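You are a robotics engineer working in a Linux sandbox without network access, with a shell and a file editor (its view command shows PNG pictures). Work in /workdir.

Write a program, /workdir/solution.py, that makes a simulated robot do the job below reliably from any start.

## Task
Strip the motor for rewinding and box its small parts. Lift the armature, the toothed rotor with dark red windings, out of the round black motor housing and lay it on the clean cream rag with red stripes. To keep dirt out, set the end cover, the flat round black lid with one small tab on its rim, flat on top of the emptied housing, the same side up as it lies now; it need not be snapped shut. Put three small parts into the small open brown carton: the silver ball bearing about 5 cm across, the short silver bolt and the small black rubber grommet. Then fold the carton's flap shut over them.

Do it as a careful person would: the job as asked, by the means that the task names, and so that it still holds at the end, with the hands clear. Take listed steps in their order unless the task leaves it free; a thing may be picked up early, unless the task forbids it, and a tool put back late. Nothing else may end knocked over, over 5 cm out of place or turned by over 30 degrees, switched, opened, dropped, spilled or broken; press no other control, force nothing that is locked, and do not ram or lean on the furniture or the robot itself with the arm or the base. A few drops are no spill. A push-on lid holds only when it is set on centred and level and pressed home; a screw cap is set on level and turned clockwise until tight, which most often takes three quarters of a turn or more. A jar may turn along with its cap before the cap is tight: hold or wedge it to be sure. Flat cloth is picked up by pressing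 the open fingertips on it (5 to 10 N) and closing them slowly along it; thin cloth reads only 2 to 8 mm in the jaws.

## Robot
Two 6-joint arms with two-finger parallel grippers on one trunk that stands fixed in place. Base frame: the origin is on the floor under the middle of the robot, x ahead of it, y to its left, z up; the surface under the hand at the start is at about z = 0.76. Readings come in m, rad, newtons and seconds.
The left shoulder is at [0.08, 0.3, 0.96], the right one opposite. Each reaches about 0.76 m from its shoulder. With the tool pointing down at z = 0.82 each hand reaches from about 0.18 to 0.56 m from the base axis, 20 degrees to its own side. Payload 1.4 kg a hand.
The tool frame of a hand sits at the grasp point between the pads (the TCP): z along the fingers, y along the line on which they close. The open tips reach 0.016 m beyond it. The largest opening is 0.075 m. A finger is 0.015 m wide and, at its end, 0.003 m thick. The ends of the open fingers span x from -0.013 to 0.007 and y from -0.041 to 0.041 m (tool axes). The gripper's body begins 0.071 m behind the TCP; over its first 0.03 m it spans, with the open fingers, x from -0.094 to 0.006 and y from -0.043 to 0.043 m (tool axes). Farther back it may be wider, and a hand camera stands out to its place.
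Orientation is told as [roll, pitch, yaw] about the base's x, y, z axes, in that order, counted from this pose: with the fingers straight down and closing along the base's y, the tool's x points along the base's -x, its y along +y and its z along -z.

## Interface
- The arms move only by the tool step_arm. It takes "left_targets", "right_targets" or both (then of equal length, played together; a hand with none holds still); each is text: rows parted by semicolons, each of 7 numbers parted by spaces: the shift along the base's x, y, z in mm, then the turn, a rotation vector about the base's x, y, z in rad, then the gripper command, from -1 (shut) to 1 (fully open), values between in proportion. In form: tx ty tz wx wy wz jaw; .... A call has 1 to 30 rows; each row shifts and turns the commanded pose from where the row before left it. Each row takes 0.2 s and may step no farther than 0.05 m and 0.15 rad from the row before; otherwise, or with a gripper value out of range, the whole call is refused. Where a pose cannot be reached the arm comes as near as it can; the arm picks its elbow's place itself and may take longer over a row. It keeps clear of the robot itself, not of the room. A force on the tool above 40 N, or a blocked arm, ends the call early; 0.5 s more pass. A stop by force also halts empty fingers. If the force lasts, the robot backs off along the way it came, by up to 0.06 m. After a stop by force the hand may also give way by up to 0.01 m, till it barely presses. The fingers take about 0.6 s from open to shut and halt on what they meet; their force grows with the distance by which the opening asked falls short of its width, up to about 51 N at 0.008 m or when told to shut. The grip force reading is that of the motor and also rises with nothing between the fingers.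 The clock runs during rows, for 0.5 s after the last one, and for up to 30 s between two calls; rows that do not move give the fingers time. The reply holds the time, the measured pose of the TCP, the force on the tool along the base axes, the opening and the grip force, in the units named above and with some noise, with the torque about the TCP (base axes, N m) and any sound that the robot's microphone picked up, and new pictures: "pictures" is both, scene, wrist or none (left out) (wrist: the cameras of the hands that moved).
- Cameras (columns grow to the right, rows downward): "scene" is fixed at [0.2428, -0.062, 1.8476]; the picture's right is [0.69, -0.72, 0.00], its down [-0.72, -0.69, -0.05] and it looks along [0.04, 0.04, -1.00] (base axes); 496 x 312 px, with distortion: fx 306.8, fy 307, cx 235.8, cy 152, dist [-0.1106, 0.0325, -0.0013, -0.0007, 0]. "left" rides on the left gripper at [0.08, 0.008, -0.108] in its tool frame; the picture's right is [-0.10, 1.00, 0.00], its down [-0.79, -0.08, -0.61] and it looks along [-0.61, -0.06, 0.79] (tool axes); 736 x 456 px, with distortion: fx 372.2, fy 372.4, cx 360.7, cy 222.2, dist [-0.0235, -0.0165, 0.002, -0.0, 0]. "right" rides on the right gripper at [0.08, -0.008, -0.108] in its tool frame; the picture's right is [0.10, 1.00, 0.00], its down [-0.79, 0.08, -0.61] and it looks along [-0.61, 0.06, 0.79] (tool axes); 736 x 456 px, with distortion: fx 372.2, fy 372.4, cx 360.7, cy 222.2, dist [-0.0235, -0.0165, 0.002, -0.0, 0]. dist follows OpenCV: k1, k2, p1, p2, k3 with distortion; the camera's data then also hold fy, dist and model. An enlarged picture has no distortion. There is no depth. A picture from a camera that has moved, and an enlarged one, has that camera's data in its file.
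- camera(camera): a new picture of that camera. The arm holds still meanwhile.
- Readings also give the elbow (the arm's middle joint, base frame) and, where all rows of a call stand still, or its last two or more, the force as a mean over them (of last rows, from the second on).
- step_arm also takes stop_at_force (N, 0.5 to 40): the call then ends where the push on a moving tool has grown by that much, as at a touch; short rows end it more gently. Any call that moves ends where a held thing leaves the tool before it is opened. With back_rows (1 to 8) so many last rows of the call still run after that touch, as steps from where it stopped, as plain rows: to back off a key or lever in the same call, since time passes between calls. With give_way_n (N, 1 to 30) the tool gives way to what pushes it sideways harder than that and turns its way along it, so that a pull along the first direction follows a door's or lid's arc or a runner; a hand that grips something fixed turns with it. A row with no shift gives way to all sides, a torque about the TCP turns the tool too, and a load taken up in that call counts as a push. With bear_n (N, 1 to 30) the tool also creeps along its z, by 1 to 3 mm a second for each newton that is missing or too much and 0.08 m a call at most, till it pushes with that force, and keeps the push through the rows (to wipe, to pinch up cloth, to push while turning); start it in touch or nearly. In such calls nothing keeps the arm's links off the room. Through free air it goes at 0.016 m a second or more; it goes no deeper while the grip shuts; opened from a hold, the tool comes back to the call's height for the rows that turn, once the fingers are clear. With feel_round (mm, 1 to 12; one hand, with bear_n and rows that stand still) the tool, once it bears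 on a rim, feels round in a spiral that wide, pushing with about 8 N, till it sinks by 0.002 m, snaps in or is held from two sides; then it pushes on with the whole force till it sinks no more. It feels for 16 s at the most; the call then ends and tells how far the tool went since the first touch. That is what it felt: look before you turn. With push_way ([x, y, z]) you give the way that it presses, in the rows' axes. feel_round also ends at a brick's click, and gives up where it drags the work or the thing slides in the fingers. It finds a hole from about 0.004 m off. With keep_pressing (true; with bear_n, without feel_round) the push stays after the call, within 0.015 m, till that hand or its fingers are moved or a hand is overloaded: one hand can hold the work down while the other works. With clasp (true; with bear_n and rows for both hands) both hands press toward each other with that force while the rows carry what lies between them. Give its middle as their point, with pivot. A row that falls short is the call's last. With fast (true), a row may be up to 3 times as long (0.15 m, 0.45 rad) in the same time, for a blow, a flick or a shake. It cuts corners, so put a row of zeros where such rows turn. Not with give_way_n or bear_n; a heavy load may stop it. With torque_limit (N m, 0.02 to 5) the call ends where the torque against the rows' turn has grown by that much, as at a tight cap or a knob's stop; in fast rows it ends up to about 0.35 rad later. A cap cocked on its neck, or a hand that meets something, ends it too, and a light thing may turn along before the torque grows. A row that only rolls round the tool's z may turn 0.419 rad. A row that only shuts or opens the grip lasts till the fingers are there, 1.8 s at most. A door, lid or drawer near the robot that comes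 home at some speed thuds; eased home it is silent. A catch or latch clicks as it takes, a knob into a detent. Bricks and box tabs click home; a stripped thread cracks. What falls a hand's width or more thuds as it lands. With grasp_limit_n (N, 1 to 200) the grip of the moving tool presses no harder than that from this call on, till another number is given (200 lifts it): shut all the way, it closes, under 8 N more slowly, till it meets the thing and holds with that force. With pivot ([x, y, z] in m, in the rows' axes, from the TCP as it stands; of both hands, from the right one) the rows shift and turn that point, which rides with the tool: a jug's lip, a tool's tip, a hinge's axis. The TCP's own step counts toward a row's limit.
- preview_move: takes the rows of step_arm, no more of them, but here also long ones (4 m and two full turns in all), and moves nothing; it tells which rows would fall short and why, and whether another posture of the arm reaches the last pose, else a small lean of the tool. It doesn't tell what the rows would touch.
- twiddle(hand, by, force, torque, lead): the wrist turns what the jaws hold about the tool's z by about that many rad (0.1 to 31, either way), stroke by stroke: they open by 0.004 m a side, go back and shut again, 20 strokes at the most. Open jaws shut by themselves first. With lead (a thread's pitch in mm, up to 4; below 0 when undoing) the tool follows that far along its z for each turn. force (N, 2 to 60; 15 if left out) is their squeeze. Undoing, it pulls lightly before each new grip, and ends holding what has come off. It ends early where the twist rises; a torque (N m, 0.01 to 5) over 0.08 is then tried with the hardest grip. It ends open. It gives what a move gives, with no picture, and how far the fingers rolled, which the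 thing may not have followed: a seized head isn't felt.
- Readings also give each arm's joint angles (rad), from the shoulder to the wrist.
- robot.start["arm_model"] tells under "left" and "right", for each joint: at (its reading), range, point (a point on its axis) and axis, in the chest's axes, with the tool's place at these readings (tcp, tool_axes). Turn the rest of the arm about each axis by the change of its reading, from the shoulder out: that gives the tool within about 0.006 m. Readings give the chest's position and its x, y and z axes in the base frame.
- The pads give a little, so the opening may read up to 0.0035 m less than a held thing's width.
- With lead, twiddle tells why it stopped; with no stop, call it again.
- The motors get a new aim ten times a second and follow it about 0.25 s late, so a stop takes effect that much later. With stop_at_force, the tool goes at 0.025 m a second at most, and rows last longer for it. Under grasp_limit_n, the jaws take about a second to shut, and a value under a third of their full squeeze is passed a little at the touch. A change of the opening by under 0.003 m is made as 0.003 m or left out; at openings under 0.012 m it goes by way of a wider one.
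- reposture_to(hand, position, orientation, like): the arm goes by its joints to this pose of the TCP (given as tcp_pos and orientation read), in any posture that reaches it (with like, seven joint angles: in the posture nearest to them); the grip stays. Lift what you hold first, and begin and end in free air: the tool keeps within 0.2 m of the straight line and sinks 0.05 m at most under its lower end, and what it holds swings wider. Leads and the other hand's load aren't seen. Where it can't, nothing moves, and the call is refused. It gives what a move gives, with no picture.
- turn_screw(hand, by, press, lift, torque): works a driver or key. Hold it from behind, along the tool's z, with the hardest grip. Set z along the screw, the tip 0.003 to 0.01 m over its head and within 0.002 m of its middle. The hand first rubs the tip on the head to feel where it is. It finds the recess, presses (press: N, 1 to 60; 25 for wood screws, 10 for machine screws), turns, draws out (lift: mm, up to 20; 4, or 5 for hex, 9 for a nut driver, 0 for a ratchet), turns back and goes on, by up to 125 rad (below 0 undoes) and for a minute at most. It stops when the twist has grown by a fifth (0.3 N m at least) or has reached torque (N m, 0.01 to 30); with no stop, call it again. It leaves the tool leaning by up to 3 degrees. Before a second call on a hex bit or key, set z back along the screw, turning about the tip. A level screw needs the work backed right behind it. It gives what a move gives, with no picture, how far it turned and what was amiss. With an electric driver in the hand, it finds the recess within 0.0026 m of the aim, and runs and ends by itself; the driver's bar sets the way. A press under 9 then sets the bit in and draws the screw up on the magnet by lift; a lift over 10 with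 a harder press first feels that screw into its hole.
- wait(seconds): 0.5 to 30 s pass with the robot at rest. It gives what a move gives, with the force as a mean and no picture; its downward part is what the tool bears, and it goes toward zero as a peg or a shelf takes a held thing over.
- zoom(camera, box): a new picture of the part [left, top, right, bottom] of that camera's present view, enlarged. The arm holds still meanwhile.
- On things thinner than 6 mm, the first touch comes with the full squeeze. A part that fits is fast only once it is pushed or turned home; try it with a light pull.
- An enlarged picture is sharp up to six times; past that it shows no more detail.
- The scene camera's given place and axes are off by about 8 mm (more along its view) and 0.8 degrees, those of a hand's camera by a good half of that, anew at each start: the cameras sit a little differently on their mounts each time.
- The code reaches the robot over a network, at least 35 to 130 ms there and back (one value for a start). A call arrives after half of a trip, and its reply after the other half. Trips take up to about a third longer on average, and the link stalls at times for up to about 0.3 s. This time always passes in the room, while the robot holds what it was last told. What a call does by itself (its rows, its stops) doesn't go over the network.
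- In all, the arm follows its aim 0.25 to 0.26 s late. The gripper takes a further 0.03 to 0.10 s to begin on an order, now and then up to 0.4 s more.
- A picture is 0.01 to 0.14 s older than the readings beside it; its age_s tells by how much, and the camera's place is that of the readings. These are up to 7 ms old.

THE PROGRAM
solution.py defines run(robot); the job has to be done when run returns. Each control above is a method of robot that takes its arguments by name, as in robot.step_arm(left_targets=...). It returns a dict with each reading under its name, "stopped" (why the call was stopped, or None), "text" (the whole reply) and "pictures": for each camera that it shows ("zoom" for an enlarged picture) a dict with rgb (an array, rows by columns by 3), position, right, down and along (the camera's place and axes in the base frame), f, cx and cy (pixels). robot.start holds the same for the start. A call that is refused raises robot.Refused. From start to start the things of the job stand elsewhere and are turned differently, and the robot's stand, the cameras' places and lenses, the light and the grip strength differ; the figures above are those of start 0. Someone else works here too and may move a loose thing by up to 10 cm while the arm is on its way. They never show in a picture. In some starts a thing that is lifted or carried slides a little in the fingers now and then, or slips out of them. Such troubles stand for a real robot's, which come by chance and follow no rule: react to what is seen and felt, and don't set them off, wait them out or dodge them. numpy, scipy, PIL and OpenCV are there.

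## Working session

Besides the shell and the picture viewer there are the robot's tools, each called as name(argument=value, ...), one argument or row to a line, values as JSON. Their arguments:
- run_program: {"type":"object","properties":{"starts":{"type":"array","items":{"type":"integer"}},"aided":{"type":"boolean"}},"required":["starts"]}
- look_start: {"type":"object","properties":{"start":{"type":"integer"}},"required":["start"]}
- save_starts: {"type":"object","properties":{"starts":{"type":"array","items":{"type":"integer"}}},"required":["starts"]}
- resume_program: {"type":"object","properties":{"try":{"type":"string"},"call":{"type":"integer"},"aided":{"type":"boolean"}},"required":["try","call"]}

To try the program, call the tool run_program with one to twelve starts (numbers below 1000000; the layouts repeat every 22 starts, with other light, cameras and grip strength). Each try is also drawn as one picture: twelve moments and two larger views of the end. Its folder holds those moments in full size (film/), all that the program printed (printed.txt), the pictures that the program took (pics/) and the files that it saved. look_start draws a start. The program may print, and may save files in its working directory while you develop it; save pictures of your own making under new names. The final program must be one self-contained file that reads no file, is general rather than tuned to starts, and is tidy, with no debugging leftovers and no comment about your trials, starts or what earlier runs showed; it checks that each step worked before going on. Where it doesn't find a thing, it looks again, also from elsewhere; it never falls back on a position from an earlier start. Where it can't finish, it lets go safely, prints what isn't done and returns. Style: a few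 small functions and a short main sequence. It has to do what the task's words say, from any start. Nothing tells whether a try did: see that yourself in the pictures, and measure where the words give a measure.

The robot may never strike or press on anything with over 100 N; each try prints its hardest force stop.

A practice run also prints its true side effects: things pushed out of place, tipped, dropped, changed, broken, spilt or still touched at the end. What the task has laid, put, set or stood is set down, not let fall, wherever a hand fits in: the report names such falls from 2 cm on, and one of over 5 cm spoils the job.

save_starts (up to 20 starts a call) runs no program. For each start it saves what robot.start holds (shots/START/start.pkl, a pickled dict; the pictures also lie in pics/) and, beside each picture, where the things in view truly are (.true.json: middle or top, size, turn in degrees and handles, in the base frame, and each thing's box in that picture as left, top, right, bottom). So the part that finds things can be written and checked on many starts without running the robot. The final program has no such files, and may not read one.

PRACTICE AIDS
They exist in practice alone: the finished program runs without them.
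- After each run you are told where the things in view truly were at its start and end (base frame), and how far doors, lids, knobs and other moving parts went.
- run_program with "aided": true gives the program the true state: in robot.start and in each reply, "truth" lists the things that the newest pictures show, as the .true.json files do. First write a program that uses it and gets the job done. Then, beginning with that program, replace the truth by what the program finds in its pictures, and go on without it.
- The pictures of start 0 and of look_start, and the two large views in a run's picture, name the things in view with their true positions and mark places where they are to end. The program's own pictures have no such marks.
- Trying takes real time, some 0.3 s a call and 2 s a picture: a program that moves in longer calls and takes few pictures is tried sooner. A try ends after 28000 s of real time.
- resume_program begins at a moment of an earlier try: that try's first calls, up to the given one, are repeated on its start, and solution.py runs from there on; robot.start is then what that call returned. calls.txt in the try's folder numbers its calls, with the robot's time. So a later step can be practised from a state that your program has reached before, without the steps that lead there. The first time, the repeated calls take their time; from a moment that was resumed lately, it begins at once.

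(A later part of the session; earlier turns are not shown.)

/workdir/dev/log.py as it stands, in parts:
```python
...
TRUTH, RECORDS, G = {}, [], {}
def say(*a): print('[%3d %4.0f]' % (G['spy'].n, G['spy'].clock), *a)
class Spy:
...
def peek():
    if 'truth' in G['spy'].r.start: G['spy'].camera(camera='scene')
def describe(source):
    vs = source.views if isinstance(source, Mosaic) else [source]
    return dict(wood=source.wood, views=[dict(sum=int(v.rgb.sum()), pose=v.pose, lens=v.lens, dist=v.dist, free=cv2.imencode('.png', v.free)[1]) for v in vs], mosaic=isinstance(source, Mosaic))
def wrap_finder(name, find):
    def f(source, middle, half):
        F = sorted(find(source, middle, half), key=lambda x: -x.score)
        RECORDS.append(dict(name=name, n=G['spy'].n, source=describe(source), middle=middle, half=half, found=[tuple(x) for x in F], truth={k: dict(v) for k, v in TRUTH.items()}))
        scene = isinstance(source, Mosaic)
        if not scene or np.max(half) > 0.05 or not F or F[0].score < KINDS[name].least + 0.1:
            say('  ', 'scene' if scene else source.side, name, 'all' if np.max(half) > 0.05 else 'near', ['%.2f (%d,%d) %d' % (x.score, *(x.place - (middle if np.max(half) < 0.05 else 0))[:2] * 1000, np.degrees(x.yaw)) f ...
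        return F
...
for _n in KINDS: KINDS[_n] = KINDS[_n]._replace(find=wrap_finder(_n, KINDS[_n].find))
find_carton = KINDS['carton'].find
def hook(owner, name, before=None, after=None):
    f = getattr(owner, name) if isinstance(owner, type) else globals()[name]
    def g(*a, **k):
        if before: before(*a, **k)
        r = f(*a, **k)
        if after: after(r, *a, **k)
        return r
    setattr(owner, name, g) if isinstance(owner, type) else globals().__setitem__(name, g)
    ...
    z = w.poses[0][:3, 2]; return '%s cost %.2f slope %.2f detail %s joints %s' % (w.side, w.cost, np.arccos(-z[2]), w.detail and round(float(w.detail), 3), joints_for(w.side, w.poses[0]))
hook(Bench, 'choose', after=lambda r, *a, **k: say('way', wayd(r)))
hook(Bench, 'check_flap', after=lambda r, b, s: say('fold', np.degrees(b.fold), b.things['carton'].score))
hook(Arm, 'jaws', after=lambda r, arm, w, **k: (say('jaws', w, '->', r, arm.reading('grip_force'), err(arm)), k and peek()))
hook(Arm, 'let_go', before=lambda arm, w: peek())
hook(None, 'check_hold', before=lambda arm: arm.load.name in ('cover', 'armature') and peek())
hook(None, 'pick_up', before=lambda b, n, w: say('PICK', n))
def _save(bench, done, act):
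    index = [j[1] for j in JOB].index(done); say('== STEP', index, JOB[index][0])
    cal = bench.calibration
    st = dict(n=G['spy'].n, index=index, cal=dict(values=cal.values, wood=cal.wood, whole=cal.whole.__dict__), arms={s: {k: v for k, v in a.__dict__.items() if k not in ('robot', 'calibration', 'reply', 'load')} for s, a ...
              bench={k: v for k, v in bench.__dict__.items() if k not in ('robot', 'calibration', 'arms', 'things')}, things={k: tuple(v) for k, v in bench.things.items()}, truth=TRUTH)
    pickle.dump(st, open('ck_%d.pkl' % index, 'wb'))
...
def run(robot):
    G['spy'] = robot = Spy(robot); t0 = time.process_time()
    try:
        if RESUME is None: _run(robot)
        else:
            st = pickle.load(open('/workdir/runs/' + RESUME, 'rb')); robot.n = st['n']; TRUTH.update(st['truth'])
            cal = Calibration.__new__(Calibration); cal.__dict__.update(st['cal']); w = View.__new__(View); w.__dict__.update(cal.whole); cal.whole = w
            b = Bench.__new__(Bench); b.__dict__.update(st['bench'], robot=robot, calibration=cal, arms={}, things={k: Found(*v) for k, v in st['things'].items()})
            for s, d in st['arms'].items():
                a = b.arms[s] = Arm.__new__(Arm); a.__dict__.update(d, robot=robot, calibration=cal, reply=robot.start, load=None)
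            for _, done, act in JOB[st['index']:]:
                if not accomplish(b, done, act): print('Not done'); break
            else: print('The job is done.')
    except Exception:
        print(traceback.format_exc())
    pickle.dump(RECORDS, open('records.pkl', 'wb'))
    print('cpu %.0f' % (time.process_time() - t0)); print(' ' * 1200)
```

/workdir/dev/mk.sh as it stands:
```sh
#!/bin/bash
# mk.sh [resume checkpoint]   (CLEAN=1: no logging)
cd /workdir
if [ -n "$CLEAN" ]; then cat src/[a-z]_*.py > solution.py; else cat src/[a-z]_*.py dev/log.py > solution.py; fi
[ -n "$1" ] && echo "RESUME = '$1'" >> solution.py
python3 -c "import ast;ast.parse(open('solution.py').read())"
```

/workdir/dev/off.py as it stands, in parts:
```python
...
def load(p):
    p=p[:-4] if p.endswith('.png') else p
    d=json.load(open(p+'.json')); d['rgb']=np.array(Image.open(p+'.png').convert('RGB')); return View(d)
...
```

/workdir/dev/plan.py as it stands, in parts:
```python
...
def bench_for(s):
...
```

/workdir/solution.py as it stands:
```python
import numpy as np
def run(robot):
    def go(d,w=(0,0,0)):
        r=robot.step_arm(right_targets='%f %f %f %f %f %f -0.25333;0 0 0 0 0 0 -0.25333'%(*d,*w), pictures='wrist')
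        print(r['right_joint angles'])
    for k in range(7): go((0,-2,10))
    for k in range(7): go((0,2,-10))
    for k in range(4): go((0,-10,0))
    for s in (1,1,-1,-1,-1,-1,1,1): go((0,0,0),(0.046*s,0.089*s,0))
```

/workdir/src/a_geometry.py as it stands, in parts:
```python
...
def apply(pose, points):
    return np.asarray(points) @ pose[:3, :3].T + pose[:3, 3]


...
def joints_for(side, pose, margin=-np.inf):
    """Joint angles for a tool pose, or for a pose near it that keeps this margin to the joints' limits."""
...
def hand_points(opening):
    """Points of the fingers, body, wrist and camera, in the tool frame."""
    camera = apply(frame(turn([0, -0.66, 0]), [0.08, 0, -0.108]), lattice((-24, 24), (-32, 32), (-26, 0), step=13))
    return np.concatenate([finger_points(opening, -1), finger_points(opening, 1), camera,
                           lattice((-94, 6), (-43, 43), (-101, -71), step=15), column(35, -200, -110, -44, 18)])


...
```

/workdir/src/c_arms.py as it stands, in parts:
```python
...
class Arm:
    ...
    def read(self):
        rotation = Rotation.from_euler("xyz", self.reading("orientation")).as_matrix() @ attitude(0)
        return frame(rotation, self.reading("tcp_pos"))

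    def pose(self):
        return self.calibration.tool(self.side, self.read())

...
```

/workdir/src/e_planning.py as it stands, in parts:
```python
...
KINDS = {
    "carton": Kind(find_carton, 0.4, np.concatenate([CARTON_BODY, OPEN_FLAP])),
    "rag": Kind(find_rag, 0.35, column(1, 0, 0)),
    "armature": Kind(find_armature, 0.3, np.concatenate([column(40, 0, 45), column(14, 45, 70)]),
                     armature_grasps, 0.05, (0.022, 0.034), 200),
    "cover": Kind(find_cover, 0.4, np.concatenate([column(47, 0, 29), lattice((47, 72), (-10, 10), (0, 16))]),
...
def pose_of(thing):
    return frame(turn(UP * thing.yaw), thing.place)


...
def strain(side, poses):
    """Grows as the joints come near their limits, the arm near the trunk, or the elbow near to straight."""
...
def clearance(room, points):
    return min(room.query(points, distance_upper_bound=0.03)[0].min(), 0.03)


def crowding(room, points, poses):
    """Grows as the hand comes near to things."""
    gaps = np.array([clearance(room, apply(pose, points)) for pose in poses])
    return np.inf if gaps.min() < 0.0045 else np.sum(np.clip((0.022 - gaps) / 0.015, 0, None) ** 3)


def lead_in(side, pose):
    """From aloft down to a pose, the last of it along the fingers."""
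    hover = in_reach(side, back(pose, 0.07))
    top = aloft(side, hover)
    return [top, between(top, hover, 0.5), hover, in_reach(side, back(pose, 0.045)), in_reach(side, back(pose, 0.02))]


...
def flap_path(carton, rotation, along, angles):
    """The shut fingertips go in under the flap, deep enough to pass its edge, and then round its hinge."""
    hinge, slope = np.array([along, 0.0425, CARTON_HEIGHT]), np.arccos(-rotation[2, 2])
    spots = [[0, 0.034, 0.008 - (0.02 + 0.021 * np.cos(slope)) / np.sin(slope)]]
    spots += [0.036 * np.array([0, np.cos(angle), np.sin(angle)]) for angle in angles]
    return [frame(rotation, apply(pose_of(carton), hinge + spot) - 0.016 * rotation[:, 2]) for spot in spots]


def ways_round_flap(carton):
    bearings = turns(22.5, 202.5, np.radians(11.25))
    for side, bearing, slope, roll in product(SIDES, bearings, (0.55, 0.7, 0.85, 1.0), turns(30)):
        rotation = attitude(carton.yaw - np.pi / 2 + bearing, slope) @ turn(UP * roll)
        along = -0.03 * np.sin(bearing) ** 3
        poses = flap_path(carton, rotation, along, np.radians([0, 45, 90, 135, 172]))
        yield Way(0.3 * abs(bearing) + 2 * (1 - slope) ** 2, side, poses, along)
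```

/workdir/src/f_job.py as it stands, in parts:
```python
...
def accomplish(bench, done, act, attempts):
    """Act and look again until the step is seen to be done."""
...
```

```bash
cd /workdir && cat > tmp/t8.py <<'EOF'
exec(open('/workdir/dev/plan.py').read().split("if __name__")[0])
for s in (1,3,4,5,6,10,11):
    b=bench_for(s); carton,hand=b.things['carton'],hand_points(0)
    for n in ('bearing','bolt','grommet','cover'): b.things.pop(n,None)
    room,body=b.room(),cKDTree(apply(pose_of(carton),CARTON_BODY)); out=[]
    for w in ways_round_flap(carton):
        st=strain(w.side,w.poses)
        if st+w.cost<2.5:
            P=lead_in(w.side,w.poses[0])+w.poses[:1]
            a,c=crowding(room,hand,P),crowding(body,hand,w.poses[1:]); out.append((w.cost+st+a+c,w,st,a,c,P))
    out.sort(key=lambda x:x[0]); print(s,carton.place,np.degrees(carton.yaw+np.pi/2))
    for t,w,st,a,c,P in out[:3]:
        z=w.poses[0][:3,2]
        print('  %.2f'%t,w.side,'bias %.2f strain %.2f in %.2f round %.2f'%(w.cost,st,a,c),'slope %.2f dir %d'%(np.arccos(-z[2]),np.degrees(np.arctan2(z[1],z[0]))),joints_for(w.side,w.poses[0]),[int(1000*clearance(room,apply(p,hand))) for p in P],[int(1000*clearance(body,apply(p,hand))) for p in w.poses[1:]])
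EOF
python3 tmp/t8.py
```

```text
1 [ 0.32 -0.1   0.76] -168.85711014166068
  1.65 right bias 0.18 strain 0.83 in 0.63 round 0.00 slope 0.70 dir 11 [ 1.26 -0.01  2.67  0.1  -0.6  -0.63] [30, 30, 28, 22, 16, 9] [30, 30, 30, 30, 24]
  2.20 left bias 0.47 strain 0.54 in 0.91 round 0.28 slope 1.00 dir -78 [-1.15  0.3   2.63 -0.78 -0.19  1.69] [30, 30, 30, 18, 13, 8] [29, 29, 30, 29, 12]
  2.76 left bias 0.52 strain 0.65 in 1.51 round 0.09 slope 0.85 dir -78 [-1.16  0.26  2.52 -0.47 -0.16  1.71] [30, 30, 30, 15, 12, 6] [29, 29, 30, 30, 15]
3 [ 0.37 -0.24  0.76] -44.39690880561946
  1.67 right bias 0.47 strain 0.00 in 0.91 round 0.28 slope 1.00 dir 45 [-0.53  0.38  2.29  0.11  0.95  0.43] [30, 30, 30, 18, 13, 8] [29, 29, 30, 29, 12]
  2.11 right bias 0.52 strain 0.00 in 1.51 round 0.09 slope 0.85 dir 45 [-0.48  0.35  2.25  0.22  0.8   0.43] [30, 30, 30, 15, 12, 6] [29, 29, 30, 30, 15]
  3.36 right bias 0.42 strain 0.31 in 1.62 round 1.02 slope 0.70 dir 90 [-0.37  0.81  1.53  1.1   0.64  0.56] [30, 30, 13, 9, 9, 10] [29, 30, 30, 25, 6]
4 [ 0.38 -0.12  0.76] -145.35905248808368
  1.96 right bias 0.30 strain 0.20 in 1.39 round 0.08 slope 0.70 dir 57 [-0.    0.07  2.68 -0.04  0.57  1.22] [30, 30, 25, 18, 13, 6] [30, 30, 30, 30, 15]
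  1.99 right bias 0.16 strain 0.46 in 0.56 round 0.80 slope 0.85 dir 57 [-0.07  0.09  2.75 -0.2   0.72  1.22] [30, 30, 30, 19, 16, 10] [30, 30, 30, 27, 8]
  2.23 left bias 0.47 strain 0.57 in 0.91 round 0.28 slope 1.00 dir -55 [-1.24  0.51  2.24 -0.6   0.23  1.42] [30, 30, 30, 18, 13, 8] [29, 29, 30, 29, 12]
5 [ 0.34 -0.12  0.76] -44.39690880561946
  1.51 right bias 0.52 strain 0.21 in 0.39 round 0.38 slope 0.55 dir 113 [0.03 0.77 1.59 1.01 0.51 0.61] [30, 26, 17, 16, 14, 13] [29, 30, 30, 27, 11]
  1.95 right bias 0.52 strain 0.12 in 0.92 round 0.39 slope 0.55 dir 113 [-0.01  0.72  1.69  0.97  0.5   1.1 ] [30, 25, 16, 15, 11, 10] [29, 30, 30, 27, 11]
  2.11 right bias 0.30 strain 0.47 in 0.26 round 1.08 slope 0.70 dir 113 [-0.01  0.83  1.5   1.14  0.63  0.52] [30, 30, 30, 16, 15, 14] [30, 30, 30, 24, 6]
6 [ 0.42 -0.12  0.76] -3.4165881917713516
  1.67 right bias 0.47 strain 0.00 in 0.91 round 0.28 slope 1.00 dir 86 [-0.03  0.94  1.26  0.89  1.    0.05] [30, 30, 30, 18, 13, 8] [29, 29, 30, 29, 12]
  1.94 left bias 0.47 strain 0.28 in 0.91 round 0.28 slope 1.00 dir -93 [-0.47  1.18  0.83  0.57 -0.88 -0.67] [30, 30, 30, 18, 13, 8] [29, 29, 30, 29, 12]
  2.11 right bias 0.52 strain 0.00 in 1.51 round 0.09 slope 0.85 dir 86 [0.   0.91 1.26 0.9  0.85 0.1 ] [30, 30, 30, 15, 12, 6] [29, 29, 30, 30, 15]
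10 [ 0.36 -0.1   0.76] -148.44861505168652
  2.30 right bias 0.30 strain 0.54 in 1.39 round 0.08 slope 0.70 dir 9 [ 1.1   0.01  2.75 -0.08 -0.55 -1.28] [30, 30, 25, 18, 13, 6] [30, 30, 30, 30, 15]
  2.35 left bias 0.47 strain 0.68 in 0.91 round 0.28 slope 1.00 dir -58 [-1.26  0.42  2.42 -0.68  0.2   1.44] [30, 30, 30, 18, 13, 8] [29, 29, 30, 29, 12]
  2.73 left bias 0.52 strain 0.62 in 1.51 round 0.09 slope 0.85 dir -58 [-1.25  0.4   2.3  -0.39  0.17  1.42] [30, 30, 30, 15, 12, 6] [29, 29, 30, 30, 15]
11 [ 0.38 -0.11  0.76] -147.72435568542238
  2.08 left bias 0.47 strain 0.41 in 0.91 round 0.28 slope 1.00 dir -57 [-1.21  0.47  2.33 -0.65  0.17  1.46] [30, 30, 30, 18, 13, 8] [29, 29, 30, 29, 12]
  2.10 right bias 0.30 strain 0.34 in 1.39 round 0.08 slope 0.70 dir 54 [ 0.08  0.04  2.73 -0.12  0.52  1.36] [30, 30, 25, 18, 13, 6] [30, 30, 30, 30, 15]
  2.28 right bias 0.30 strain 0.52 in 1.39 round 0.08 slope 0.70 dir 9 [ 0.96  0.01  2.77 -0.17 -0.48 -1.44] [30, 30, 25, 18, 13, 6] [30, 30, 30, 30, 15]
```

```bash
cd /workdir && sed -i 's/0.008 - (0.02 + 0.021 \* np.cos(slope))/0.008 - (0.029 + 0.021 * np.cos(slope))/' src/e_planning.py && python3 tmp/t8.py | cut -c1-170 && python3 - <<'EOF'
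p='/workdir/dev/log.py'; s=open(p).read()
s=s.replace("find_carton = KINDS['carton'].find\n","")
s=s.replace("if not scene or np.max(half) > 0.05 or not F or F[0].score < KINDS[name].least + 0.1:","if scene and name in G['bench'].boxed:\n            if F and F[0].score > KINDS[name].least - 0.05: say('   boxed?', name, F[0])\n        elif scene and (np.max(half) > 0.05 or not F or F[0].score < KINDS[name].least + 0.1):")
s=s.replace("hook(Bench, 'choose',","""hook(Bench, '__init__', after=lambda r, b, robot: G.update(bench=b))
def _tracked(r, name, view, thing):
    if name == 'cover': RECORDS.append(dict(name=name, n=G['spy'].n, source=describe(view), middle=thing.place, half=0.018, found=[tuple(r)], truth={k: dict(v) for k, v in TRUTH.items()}))
    say('  ', view.side, name, '%.2f' % r.score, ((r.place - thing.place)[:2] * 1000).round().astype(int), int(np.degrees(r.yaw - thing.yaw)))
hook(None, 'track', after=_tracked)
hook(Arm, 'touch_down', before=lambda arm, goal: peek(), after=lambda r, arm, goal: say('touch', r, ((arm.pose() - goal)[:3, 3] * 1000).round(1)))
hook(Bench, 'locate', after=lambda r, b, name, sources: (len(sources) > 1 or not r) and say('   locate', name, len(sources), r and b.things[name]))
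hook(Bench, 'choose',""")
s=s.replace("hook(None, 'check_hold', before=lambda arm: arm.load.name in ('cover', 'armature') and peek())\n","")
s=s.replace("hook(Arm, 'let_go', before=lambda arm, w: peek())","hook(Arm, 'let_go', before=lambda arm, w: arm.load and arm.load.name in PARTS and peek())")
s=s.replace("def _save(bench, done, act):","def _save(bench, done, act, attempts):")
s=s.replace("            for _, done, act in JOB[st['index']:]:\n                if not accomplish(b, done, act)","            G['bench'] = b\n            for _, *step in JOB[st['index']:]:\n                if not accomplish(b, *step)")
s=s.replace("print('cpu %.0f' % (time.process_time() - t0)); print(' ' * 1200)","print('cpu %.0f' % (time.process_time() - t0)); print('.' * 1100)")
open(p,'w').write(s)
EOF
dev/mk.sh; tail -c 1500 runs/024_start0/printed.txt | od -c | tail -5
```

```text
1 [ 0.32 -0.1   0.76] -168.85711014166068
  1.25 right bias 0.18 strain 0.89 in 0.18 round 0.00 slope 0.70 dir 11 [ 1.26  0.06  2.69  0.01 -0.6  -0.63] [30, 30, 30, 29, 21, 13] [30, 30, 30, 30, 24]
  1.37 left bias 0.35 strain 0.06 in 0.64 round 0.32 slope 1.00 dir -56 [-1.06  0.37  2.6  -0.83  0.06 -1.61] [30, 30, 27, 21, 16, 9] [20, 30, 30, 29, 11]
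  1.42 left bias 0.47 strain 0.55 in 0.12 round 0.28 slope 1.00 dir -78 [-1.15  0.36  2.63 -0.84 -0.19  1.69] [30, 30, 30, 24, 21, 14] [29, 29, 30, 29, 12]
3 [ 0.37 -0.24  0.76] -44.39690880561946
  0.87 right bias 0.47 strain 0.00 in 0.12 round 0.28 slope 1.00 dir 45 [-0.53  0.41  2.3   0.06  0.95  0.43] [30, 30, 30, 24, 21, 14] [29, 29, 30, 29, 12]
  0.97 right bias 0.52 strain 0.00 in 0.36 round 0.09 slope 0.85 dir 45 [-0.48  0.39  2.26  0.17  0.8   0.43] [30, 30, 30, 23, 18, 11] [29, 29, 30, 30, 15]
  1.21 right bias 0.35 strain 0.00 in 0.63 round 0.23 slope 1.00 dir 68 [-0.47  0.68  1.82  0.79  0.99 -0.17] [30, 30, 29, 21, 16, 9] [29, 30, 30, 28, 12]
4 [ 0.38 -0.12  0.76] -145.35905248808368
  1.29 right bias 0.30 strain 0.25 in 0.66 round 0.08 slope 0.70 dir 57 [-0.    0.14  2.7  -0.12  0.57  1.22] [30, 29, 28, 25, 16, 9] [30, 30, 30, 30, 15]
  1.39 right bias 0.35 strain 0.08 in 0.64 round 0.32 slope 1.00 dir -32 [ 1.1   0.5   2.13  0.67 -0.99  0.19] [30, 30, 29, 21, 16, 9] [20, 30, 30, 29, 11]
  1.44 left bias 0.47 strain 0.57 in 0.12 round 0.28 slope 1.00 dir -55 [-1.24  0.55  2.25 -0.64  0.23  1.42] [30, 30, 30, 24, 21, 14] [29, 29, 30, 29, 12]
5 [ 0.34 -0.12  0.76] -44.39690880561946
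  1.05 right bias 0.24 strain 0.00 in 0.78 round 0.04 slope 1.00 dir 90 [-0.07  0.62  1.82  0.83  0.99 -0.68] [30, 30, 27, 22, 15, 8] [30, 30, 30, 30, 17]
  1.08 right bias 0.52 strain 0.12 in 0.05 round 0.39 slope 0.55 dir 113 [-0.01  0.76  1.7   0.92  0.5   1.1 ] [30, 20, 24, 21, 18, 17] [29, 30, 30, 27, 11]
  1.11 right bias 0.52 strain 0.21 in 0.00 round 0.38 slope 0.55 dir 113 [0.03 0.81 1.6  0.96 0.51 0.61] [30, 22, 25, 23, 22, 20] [29, 30, 30, 27, 11]
6 [ 0.42 -0.12  0.76] -3.4165881917713516
  0.87 right bias 0.47 strain 0.00 in 0.12 round 0.28 slope 1.00 dir 86 [-0.03  0.96  1.27  0.86  1.    0.05] [30, 30, 30, 24, 21, 14] [29, 29, 30, 29, 12]
  0.97 right bias 0.52 strain 0.00 in 0.36 round 0.09 slope 0.85 dir 86 [0.   0.93 1.27 0.86 0.85 0.1 ] [30, 30, 30, 23, 18, 11] [29, 29, 30, 30, 15]
  1.15 left bias 0.47 strain 0.28 in 0.12 round 0.28 slope 1.00 dir -93 [-0.47  1.2   0.85  0.54 -0.88 -0.67] [30, 30, 30, 24, 21, 14] [29, 29, 30, 29, 12]
10 [ 0.36 -0.1   0.76] -148.44861505168652
  1.31 right bias 0.35 strain 0.00 in 0.64 round 0.32 slope 1.00 dir 99 [-0.01  0.54  2.08  0.78  0.98 -0.3 ] [30, 30, 29, 21, 16, 9] [20, 30, 30, 29, 11]
  1.55 left bias 0.47 strain 0.68 in 0.12 round 0.28 slope 1.00 dir -58 [-1.26  0.46  2.42 -0.73  0.2   1.44] [30, 30, 30, 24, 21, 14] [29, 29, 30, 29, 12]
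  1.59 left bias 0.52 strain 0.62 in 0.36 round 0.09 slope 0.85 dir -58 [-1.25  0.44  2.31 -0.44  0.17  1.42] [30, 30, 30, 23, 18, 11] [29, 29, 30, 30, 15]
11 [ 0.38 -0.11  0.76] -147.72435568542238
  1.28 left bias 0.47 strain 0.41 in 0.12 round 0.28 slope 1.00 dir -57 [-1.21  0.51  2.34 -0.69  0.17  1.46] [30, 30, 30, 24, 21, 14] [29, 29, 30, 29, 12]
  1.31 right bias 0.35 strain 0.00 in 0.64 round 0.32 slope 1.00 dir 99 [-0.04  0.63  1.92  0.9   0.97 -0.37] [30, 30, 29, 21, 16, 9] [20, 30, 30, 29, 11]
  1.34 left bias 0.52 strain 0.37 in 0.36 round 0.09 slope 0.85 dir -57 [-1.2   0.49  2.22 -0.41  0.14  1.44] [30, 30, 30, 23, 18, 11] [29, 29, 30, 30, 15]
0000440   u   t   .  \n   c   p   u       9   3  \n                    
0000460                                                                
*
0002720                                              \n
0002734
```

```bash
cd /workdir && python3 - <<'EOF'
p='/workdir/dev/log.py'; s=open(p).read()
s=s.replace("def say(*a): print('[%3d %4.0f]' % (G['spy'].n, G['spy'].clock), *a)","""_print = print
def say(*a):
    with open('log.txt', 'a') as f: _print('[%3d %4.0f]' % (G['spy'].n, G['spy'].clock), *a, file=f)
def print(*a): say('>>', *a); _print(*a)""")
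s=s.replace("; print('.' * 1100)","")
open(p,'w').write(s)
EOF
dev/mk.sh
```

```text
(no output)
```

run_program(
  starts=[0,1,2,3,4,5],
  aided=true,
)

```text
start 0: the program ran to its end; ended at 444 s after 312 calls; force stops 0; side effects: none; picture: runs/028_start0/film.png
truly, at the start (base frame, m): motor armature middle [0.43, 0.23, 0.797], turned -90.0 degrees; clean cream rag middle [0.373, 0.438, 0.761], its own corners [[0.266, 0.535, 0.761], [0.275, 0.338, 0.761], [0.473, 0.345, 0.762], [0.465, 0.542, 0.761]], 100% lying open; motor end cover middle [0.471, 0.05, 0.774], turned -90.0 degrees; motor housing middle [0.43, 0.224, 0.783], turned -90.0 degrees; old bearing middle [0.323, 0.235, 0.767], turned 167.0 degrees; small open carton middle [0.336, -0.17, 0.817], turned 10.0 degrees; rubber grommet middle [0.238, 0.114, 0.771], turned -132.0 degrees; short bolt middle [0.324, 0.165, 0.764], turned -77.0 degrees; carton flap middle [0.325, -0.104, 0.881], turned to 11.7 degrees (shut 180.0, open 0.0); air-con compressor middle [0.622, 0.345, 0.833], turned -90.0 degrees; small pry bar middle [0.675, 0.291, 0.767], turned 4.0 degrees; grey screwdriver middle [0.648, 0.061, 0.776], turned -13.0 degrees; extension bar middle [0.648, 0.101, 0.768], turned -22.0 degrees; small spanner middle [0.71, 0.238, 0.765], turned -30.0 degrees; small hex key middle [0.715, 0.215, 0.766], turned -92.0 degrees; medium hex key middle [0.679, 0.151, 0.766], turned -160.0 degrees
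truly, at the end (base frame, m): motor armature middle [0.365, 0.435, 0.793], turned -90.0 degrees; clean cream rag middle [0.373, 0.438, 0.761], its own corners [[0.266, 0.535, 0.761], [0.275, 0.338, 0.761], [0.473, 0.345, 0.762], [0.465, 0.542, 0.761]], 100% lying open; motor end cover middle [0.438, 0.226, 0.82], turned -121.0 degrees; motor housing middle [0.429, 0.226, 0.783], turned -90.0 degrees; small open carton middle [0.336, -0.17, 0.817], turned 10.0 degrees; rubber grommet middle [0.366, -0.192, 0.777], turned 100.0 degrees; carton flap middle [0.333, -0.153, 0.876], turned to 180.0 degrees (shut 180.0, open 0.0); vice jaw middle [0.38, -0.718, 0.83], slid to -0.0 (shut 0.0, open 0.08); vice screw bar middle [0.38, -0.793, 0.806], turned to -0.0 degrees (shut 0.0, open 200.0); six-hundred-millimetre wiper pack middle [0.049, 1.002, 1.07], turned 0.0 degrees; six-hundred-millimetre wiper pack middle [0.131, 1.006, 1.07], turned 0.0 degrees; six-hundred-millimetre wiper pack middle [0.213, 1.002, 1.07], turned 0.0 degrees; six-hundred-millimetre wiper pack middle [-0.033, 1.006, 1.07], turned 0.0 degrees
truly, parts that move: carton flap turns from 180 (shut) to 0 (open) degrees: 11.7 at the start, 11.7 to 180 on the way, 180 at the end; vice jaw slides from 0 (shut) to 80 (open) mm: -0 at the start, -0 to -0 on the way, -0 at the end; vice screw bar turns from 0 (shut) to 200 (open) degrees: -0 at the start, -0 to -0 on the way, -0 at the end; compressor shaft turns from 0 (shut) to 360 (open) degrees: -0 at the start, -0 to -0 on the way, -0 at the end; compressor pulley seat turns from 0 (shut) to 360 (open) degrees: 0 at the start, 0 to 0 on the way, 0 at the end
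Setback: the bolt is not where it was.
The job is done.
cpu 90

start 1: the program ran to its end; ended at 251 s after 235 calls; force stops 0; side effects: none; picture: runs/028_start1/film.png
truly, at the start (base frame, m): motor armature middle [0.48, 0.18, 0.797], turned -90.0 degrees; clean cream rag middle [0.423, 0.388, 0.761], its own corners [[0.316, 0.485, 0.761], [0.325, 0.288, 0.761], [0.523, 0.295, 0.762], [0.515, 0.492, 0.761]], 100% lying open; motor end cover middle [0.521, 0.0, 0.774], turned -90.0 degrees; motor housing middle [0.48, 0.174, 0.783], turned -90.0 degrees; old bearing middle [0.321, 0.185, 0.767], turned -121.0 degrees; small open carton middle [0.324, -0.103, 0.817], turned 101.0 degrees; rubber grommet middle [0.395, 0.009, 0.771], turned -77.0 degrees; short bolt middle [0.394, 0.071, 0.764], turned 155.0 degrees; carton flap middle [0.258, -0.116, 0.881], turned to 11.7 degrees (shut 180.0, open 0.0); compressor shaft middle [0.654, 0.297, 0.904], turned to -0.0 degrees (shut 0.0, open 360.0); air-con compressor middle [0.672, 0.295, 0.833], turned -90.0 degrees; small pry bar middle [0.725, 0.241, 0.767], turned 4.0 degrees; small spanner middle [0.76, 0.188, 0.765], turned -30.0 degrees; grey screwdriver middle [0.698, 0.011, 0.776], turned -13.0 degrees; small hex key middle [0.765, 0.165, 0.766], turned -92.0 degrees; extension bar middle [0.698, 0.051, 0.768], turned -22.0 degrees
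truly, at the end (base frame, m): motor armature middle [0.417, 0.388, 0.793], turned -60.0 degrees; clean cream rag middle [0.423, 0.388, 0.761], its own corners [[0.316, 0.485, 0.761], [0.325, 0.288, 0.761], [0.523, 0.295, 0.762], [0.515, 0.492, 0.761]], 100% lying open; motor end cover middle [0.515, -0.002, 0.774], turned -98.0 degrees; motor housing middle [0.473, 0.174, 0.783], turned -90.0 degrees; old bearing middle [0.321, 0.185, 0.767], turned -121.0 degrees; small open carton middle [0.324, -0.103, 0.817], turned 101.0 degrees; rubber grommet middle [0.395, 0.009, 0.771], turned -77.0 degrees; carton flap middle [0.258, -0.116, 0.881], turned to 11.7 degrees (shut 180.0, open 0.0); vice jaw middle [0.43, -0.768, 0.83], slid to -0.0 (shut 0.0, open 0.08); six-hundred-millimetre wiper pack middle [0.263, 0.952, 1.07], turned 0.0 degrees
truly, parts that move: carton flap turns from 180 (shut) to 0 (open) degrees: 11.7 at the start, 11.7 to 11.7 on the way, 11.7 at the end; compressor shaft turns from 0 (shut) to 360 (open) degrees: -0 at the start, -0 to -0 on the way, -0 at the end; vice jaw slides from 0 (shut) to 80 (open) mm: -0 at the start, -0 to -0 on the way, -0 at the end; compressor pulley seat turns from 0 (shut) to 360 (open) degrees: 0 at the start, 0 to 0 on the way, 0 at the end; vice screw bar turns from 0 (shut) to 200 (open) degrees: -0 at the start, -0 to -0 on the way, -0 at the end
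Setback: the fingers missed the cover.
Setback: there is no way to carry the cover.
Setback: there is no way to carry the cover.
Setback: there is no way to carry the cover.
Setback: there is no way to carry the cover.
Setback: there is no way to carry the cover.
Not done: set the cover on the housing; put the bearing, the bolt and the grommet into the carton; fold the flap shut.
cpu 68

start 2: the program ran to its end; ended at 326 s after 280 calls; force stops 0; side effects: none; picture: runs/028_start2/film.png
truly, at the start (base frame, m): motor armature middle [0.48, 0.23, 0.797], turned -90.0 degrees; clean cream rag middle [0.423, 0.438, 0.761], its own corners [[0.316, 0.535, 0.761], [0.325, 0.338, 0.761], [0.523, 0.345, 0.762], [0.515, 0.542, 0.761]], 100% lying open; motor end cover middle [0.461, 0.004, 0.774], turned 180.0 degrees; motor housing middle [0.48, 0.224, 0.783], turned -90.0 degrees; old bearing middle [0.333, 0.287, 0.767], turned 124.0 degrees; small open carton middle [0.402, -0.218, 0.817], turned 5.0 degrees; rubber grommet middle [0.38, 0.01, 0.771], turned -144.0 degrees; carton flap middle [0.396, -0.151, 0.881], turned to 11.7 degrees (shut 180.0, open 0.0); compressor shaft middle [0.654, 0.347, 0.904], turned to -0.0 degrees (shut 0.0, open 360.0); air-con compressor middle [0.672, 0.345, 0.833], turned -90.0 degrees; small pry bar middle [0.725, 0.291, 0.767], turned 4.0 degrees; grey screwdriver middle [0.698, 0.061, 0.776], turned -13.0 degrees; extension bar middle [0.698, 0.101, 0.768], turned -22.0 degrees; small spanner middle [0.76, 0.238, 0.765], turned -30.0 degrees; small hex key middle [0.765, 0.215, 0.766], turned -92.0 degrees; medium hex key middle [0.729, 0.151, 0.766], turned -160.0 degrees
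truly, at the end (base frame, m): motor armature middle [0.422, 0.439, 0.793], turned -89.0 degrees; clean cream rag middle [0.423, 0.438, 0.761], its own corners [[0.316, 0.535, 0.761], [0.325, 0.338, 0.761], [0.523, 0.345, 0.762], [0.515, 0.542, 0.761]], 100% lying open; motor end cover middle [0.461, 0.004, 0.774], turned 180.0 degrees; motor housing middle [0.477, 0.225, 0.783], turned -90.0 degrees; old bearing middle [0.333, 0.287, 0.767], turned 124.0 degrees; small open carton middle [0.402, -0.218, 0.817], turned 5.0 degrees; rubber grommet middle [0.38, 0.01, 0.771], turned -144.0 degrees; short bolt middle [0.309, 0.12, 0.764], turned 138.0 degrees; carton flap middle [0.396, -0.151, 0.881], turned to 11.7 degrees (shut 180.0, open 0.0); vice jaw middle [0.43, -0.718, 0.83], slid to -0.0 (shut 0.0, open 0.08); vice screw bar middle [0.43, -0.793, 0.806], turned to -0.0 degrees (shut 0.0, open 200.0)
truly, parts that move: carton flap turns from 180 (shut) to 0 (open) degrees: 11.7 at the start, 11.7 to 11.7 on the way, 11.7 at the end; compressor shaft turns from 0 (shut) to 360 (open) degrees: -0 at the start, -0 to -0 on the way, -0 at the end; vice jaw slides from 0 (shut) to 80 (open) mm: -0 at the start, -0 to -0 on the way, -0 at the end; compressor pulley seat turns from 0 (shut) to 360 (open) degrees: 0 at the start, 0 to 0 on the way, 0 at the end; vice screw bar turns from 0 (shut) to 200 (open) degrees: -0 at the start, -0 to -0 on the way, -0 at the end
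Setback: the cover has been turned.
Setback: the cover has been turned.
Setback: the cover has been turned.
Setback: the cover has been turned.
Setback: the cover has been turned.
Setback: the cover has been turned.
Not done: set the cover on the housing; put the bearing, the bolt and the grommet into the carton; fold the flap shut.
cpu 75

start 3: the program ran to its end; ended at 453 s after 344 calls; force stops 0; side effects: none; picture: runs/028_start3/film.png
truly, at the start (base frame, m): motor armature middle [0.43, 0.18, 0.797], turned -90.0 degrees; clean cream rag middle [0.373, 0.388, 0.761], its own corners [[0.266, 0.485, 0.761], [0.275, 0.288, 0.761], [0.473, 0.295, 0.762], [0.465, 0.492, 0.761]], 100% lying open; motor end cover middle [0.471, 0.0, 0.774], turned -90.0 degrees; motor housing middle [0.43, 0.174, 0.783], turned -90.0 degrees; old bearing middle [0.286, 0.226, 0.767], turned 50.0 degrees; small open carton middle [0.368, -0.24, 0.817], turned -134.0 degrees; rubber grommet middle [0.279, -0.074, 0.771], turned 39.0 degrees; carton flap middle [0.416, -0.287, 0.881], turned to 11.7 degrees (shut 180.0, open 0.0); compressor shaft middle [0.604, 0.297, 0.904], turned to -0.0 degrees (shut 0.0, open 360.0); air-con compressor middle [0.622, 0.295, 0.833], turned -90.0 degrees; ball-pein hammer middle [0.652, -0.11, 0.777], turned -25.0 degrees; small pry bar middle [0.675, 0.241, 0.767], turned 4.0 degrees; blue screwdriver middle [0.67, -0.083, 0.774], turned 157.0 degrees; large hex key middle [0.744, -0.14, 0.767], turned -134.0 degrees; black impact wrench socket middle [0.757, -0.135, 0.782], turned -90.0 degrees; small spanner middle [0.71, 0.188, 0.765], turned -30.0 degrees
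truly, at the end (base frame, m): motor armature middle [0.371, 0.388, 0.793], turned -89.0 degrees; clean cream rag middle [0.373, 0.388, 0.761], its own corners [[0.266, 0.485, 0.761], [0.275, 0.288, 0.761], [0.473, 0.295, 0.762], [0.465, 0.492, 0.761]], 100% lying open; motor end cover middle [0.44, 0.179, 0.82], turned -98.0 degrees; motor housing middle [0.429, 0.175, 0.783], turned -90.0 degrees; old bearing middle [0.355, -0.257, 0.771], turned -19.0 degrees; small open carton middle [0.369, -0.24, 0.817], turned -134.0 degrees; rubber grommet middle [0.396, -0.225, 0.776], turned 131.0 degrees; short bolt middle [0.356, -0.257, 0.768], turned 41.0 degrees; carton flap middle [0.382, -0.252, 0.876], turned to 180.0 degrees (shut 180.0, open 0.0); vice jaw middle [0.38, -0.768, 0.83], slid to -0.0 (shut 0.0, open 0.08); vice screw bar middle [0.38, -0.843, 0.806], turned to -0.0 degrees (shut 0.0, open 200.0)
truly, parts that move: carton flap turns from 180 (shut) to 0 (open) degrees: 11.7 at the start, 11.7 to 180 on the way, 180 at the end; compressor shaft turns from 0 (shut) to 360 (open) degrees: -0 at the start, -0 to -0 on the way, -0 at the end; vice jaw slides from 0 (shut) to 80 (open) mm: -0 at the start, -0 to -0 on the way, -0 at the end; compressor pulley seat turns from 0 (shut) to 360 (open) degrees: 0 at the start, 0 to 0 on the way, 0 at the end; vice screw bar turns from 0 (shut) to 200 (open) degrees: -0 at the start, -0 to -0 on the way, -0 at the end
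Setback: the left arm stopped: stopped in row 1 (left hand): the held thing left the tool; the commanded pose is now the measured one.
The job is done.
cpu 83

start 4: the program ran to its end; ended at 573 s after 456 calls; force stops 0; side effects: none; picture: runs/028_start4/film.png
truly, at the start (base frame, m): motor armature middle [0.53, 0.23, 0.797], turned -90.0 degrees; clean cream rag middle [0.473, 0.438, 0.761], its own corners [[0.366, 0.535, 0.761], [0.375, 0.338, 0.761], [0.573, 0.345, 0.762], [0.565, 0.542, 0.761]], 100% lying open; motor end cover middle [0.571, 0.05, 0.774], turned -90.0 degrees; motor housing middle [0.53, 0.224, 0.783], turned -90.0 degrees; old bearing middle [0.397, 0.284, 0.767], turned -44.0 degrees; small open carton middle [0.38, -0.122, 0.817], turned 124.0 degrees; rubber grommet middle [0.521, 0.133, 0.771], turned -173.0 degrees; short bolt middle [0.381, 0.197, 0.764], turned -26.0 degrees; carton flap middle [0.325, -0.16, 0.881], turned to 11.7 degrees (shut 180.0, open 0.0); compressor shaft middle [0.704, 0.347, 0.904], turned to -0.0 degrees (shut 0.0, open 360.0); compressor pulley seat middle [0.704, 0.347, 0.863], turned to 0.0 degrees (shut 0.0, open 360.0); air-con compressor middle [0.722, 0.345, 0.833], turned -90.0 degrees; small pry bar middle [0.775, 0.291, 0.767], turned 4.0 degrees; grey screwdriver middle [0.748, 0.061, 0.776], turned -13.0 degrees; extension bar middle [0.748, 0.101, 0.768], turned -22.0 degrees; small spanner middle [0.81, 0.238, 0.765], turned -30.0 degrees
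truly, at the end (base frame, m): motor armature middle [0.47, 0.437, 0.793], turned -90.0 degrees; clean cream rag middle [0.473, 0.438, 0.761], its own corners [[0.366, 0.535, 0.761], [0.375, 0.338, 0.761], [0.573, 0.345, 0.762], [0.565, 0.542, 0.761]], 100% lying open; motor end cover middle [0.532, 0.232, 0.82], turned -90.0 degrees; motor housing middle [0.521, 0.226, 0.783], turned -90.0 degrees; old bearing middle [0.381, -0.138, 0.771], turned 117.0 degrees; small open carton middle [0.377, -0.123, 0.817], turned 122.0 degrees; rubber grommet middle [0.386, -0.144, 0.79], turned -11.0 degrees; carton flap middle [0.363, -0.132, 0.876], turned to 180.0 degrees (shut 180.0, open 0.0); vice jaw middle [0.48, -0.718, 0.83], slid to -0.0 (shut 0.0, open 0.08); six-hundred-millimetre wiper pack middle [0.149, 1.002, 1.07], turned 0.0 degrees; six-hundred-millimetre wiper pack middle [0.067, 1.006, 1.07], turned 0.0 degrees; vice screw bar middle [0.48, -0.793, 0.806], turned to -0.0 degrees (shut 0.0, open 200.0); five-hundred-fifty-millimetre wiper pack middle [-0.015, 1.002, 1.095], turned 0.0 degrees
truly, parts that move: carton flap turns from 180 (shut) to 0 (open) degrees: 11.7 at the start, 11.7 to 180 on the way, 180 at the end; compressor shaft turns from 0 (shut) to 360 (open) degrees: -0 at the start, -0 to -0 on the way, -0 at the end; compressor pulley seat turns from 0 (shut) to 360 (open) degrees: 0 at the start, 0 to 0 on the way, 0 at the end; vice jaw slides from 0 (shut) to 80 (open) mm: -0 at the start, -0 to -0 on the way, -0 at the end; vice screw bar turns from 0 (shut) to 200 (open) degrees: -0 at the start, -0 to -0 on the way, -0 at the end
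The job is done.
cpu 96

start 5: the program ran to its end; ended at 482 s after 361 calls; force stops 0; side effects: none; picture: runs/028_start5/film.png
truly, at the start (base frame, m): motor armature middle [0.48, 0.23, 0.797], turned -90.0 degrees; clean cream rag middle [0.423, 0.438, 0.761], its own corners [[0.316, 0.535, 0.761], [0.325, 0.338, 0.761], [0.523, 0.345, 0.762], [0.515, 0.542, 0.761]], 100% lying open; motor end cover middle [0.455, 0.065, 0.774], turned -10.0 degrees; motor housing middle [0.48, 0.224, 0.783], turned -90.0 degrees; old bearing middle [0.308, 0.238, 0.767], turned 107.0 degrees; small open carton middle [0.339, -0.125, 0.817], turned -134.0 degrees; rubber grommet middle [0.284, 0.044, 0.771], turned -20.0 degrees; short bolt middle [0.386, 0.262, 0.764], turned 59.0 degrees; carton flap middle [0.387, -0.172, 0.881], turned to 11.7 degrees (shut 180.0, open 0.0); compressor shaft middle [0.654, 0.347, 0.904], turned to -0.0 degrees (shut 0.0, open 360.0); compressor pulley seat middle [0.654, 0.347, 0.863], turned to 0.0 degrees (shut 0.0, open 360.0); air-con compressor middle [0.672, 0.345, 0.833], turned -90.0 degrees; small pry bar middle [0.725, 0.291, 0.767], turned 4.0 degrees; grey screwdriver middle [0.698, 0.061, 0.776], turned -13.0 degrees; extension bar middle [0.698, 0.101, 0.768], turned -22.0 degrees; small spanner middle [0.76, 0.238, 0.765], turned -30.0 degrees
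truly, at the end (base frame, m): motor armature middle [0.415, 0.435, 0.793], turned -88.0 degrees; clean cream rag middle [0.423, 0.438, 0.761], its own corners [[0.316, 0.535, 0.761], [0.325, 0.338, 0.761], [0.523, 0.345, 0.762], [0.515, 0.542, 0.761]], 100% lying open; motor end cover middle [0.476, 0.242, 0.82], turned 20.0 degrees; motor housing middle [0.48, 0.226, 0.783], turned -90.0 degrees; old bearing middle [0.321, -0.145, 0.771], turned 64.0 degrees; small open carton middle [0.339, -0.125, 0.817], turned -134.0 degrees; rubber grommet middle [0.352, -0.098, 0.776], turned -54.0 degrees; short bolt middle [0.321, -0.144, 0.768], turned 46.0 degrees; carton flap middle [0.351, -0.137, 0.876], turned to 180.0 degrees (shut 180.0, open 0.0); vice jaw middle [0.43, -0.718, 0.83], slid to -0.0 (shut 0.0, open 0.08); vice screw bar middle [0.43, -0.793, 0.806], turned to -0.0 degrees (shut 0.0, open 200.0)
truly, parts that move: carton flap turns from 180 (shut) to 0 (open) degrees: 11.7 at the start, 11.7 to 180 on the way, 180 at the end; compressor shaft turns from 0 (shut) to 360 (open) degrees: -0 at the start, -0 to -0 on the way, -0 at the end; compressor pulley seat turns from 0 (shut) to 360 (open) degrees: 0 at the start, 0 to 0 on the way, 0 at the end; vice jaw slides from 0 (shut) to 80 (open) mm: -0 at the start, -0 to -0 on the way, -0 at the end; vice screw bar turns from 0 (shut) to 200 (open) degrees: -0 at the start, -0 to -0 on the way, -0 at the end
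The job is done.
cpu 88
```

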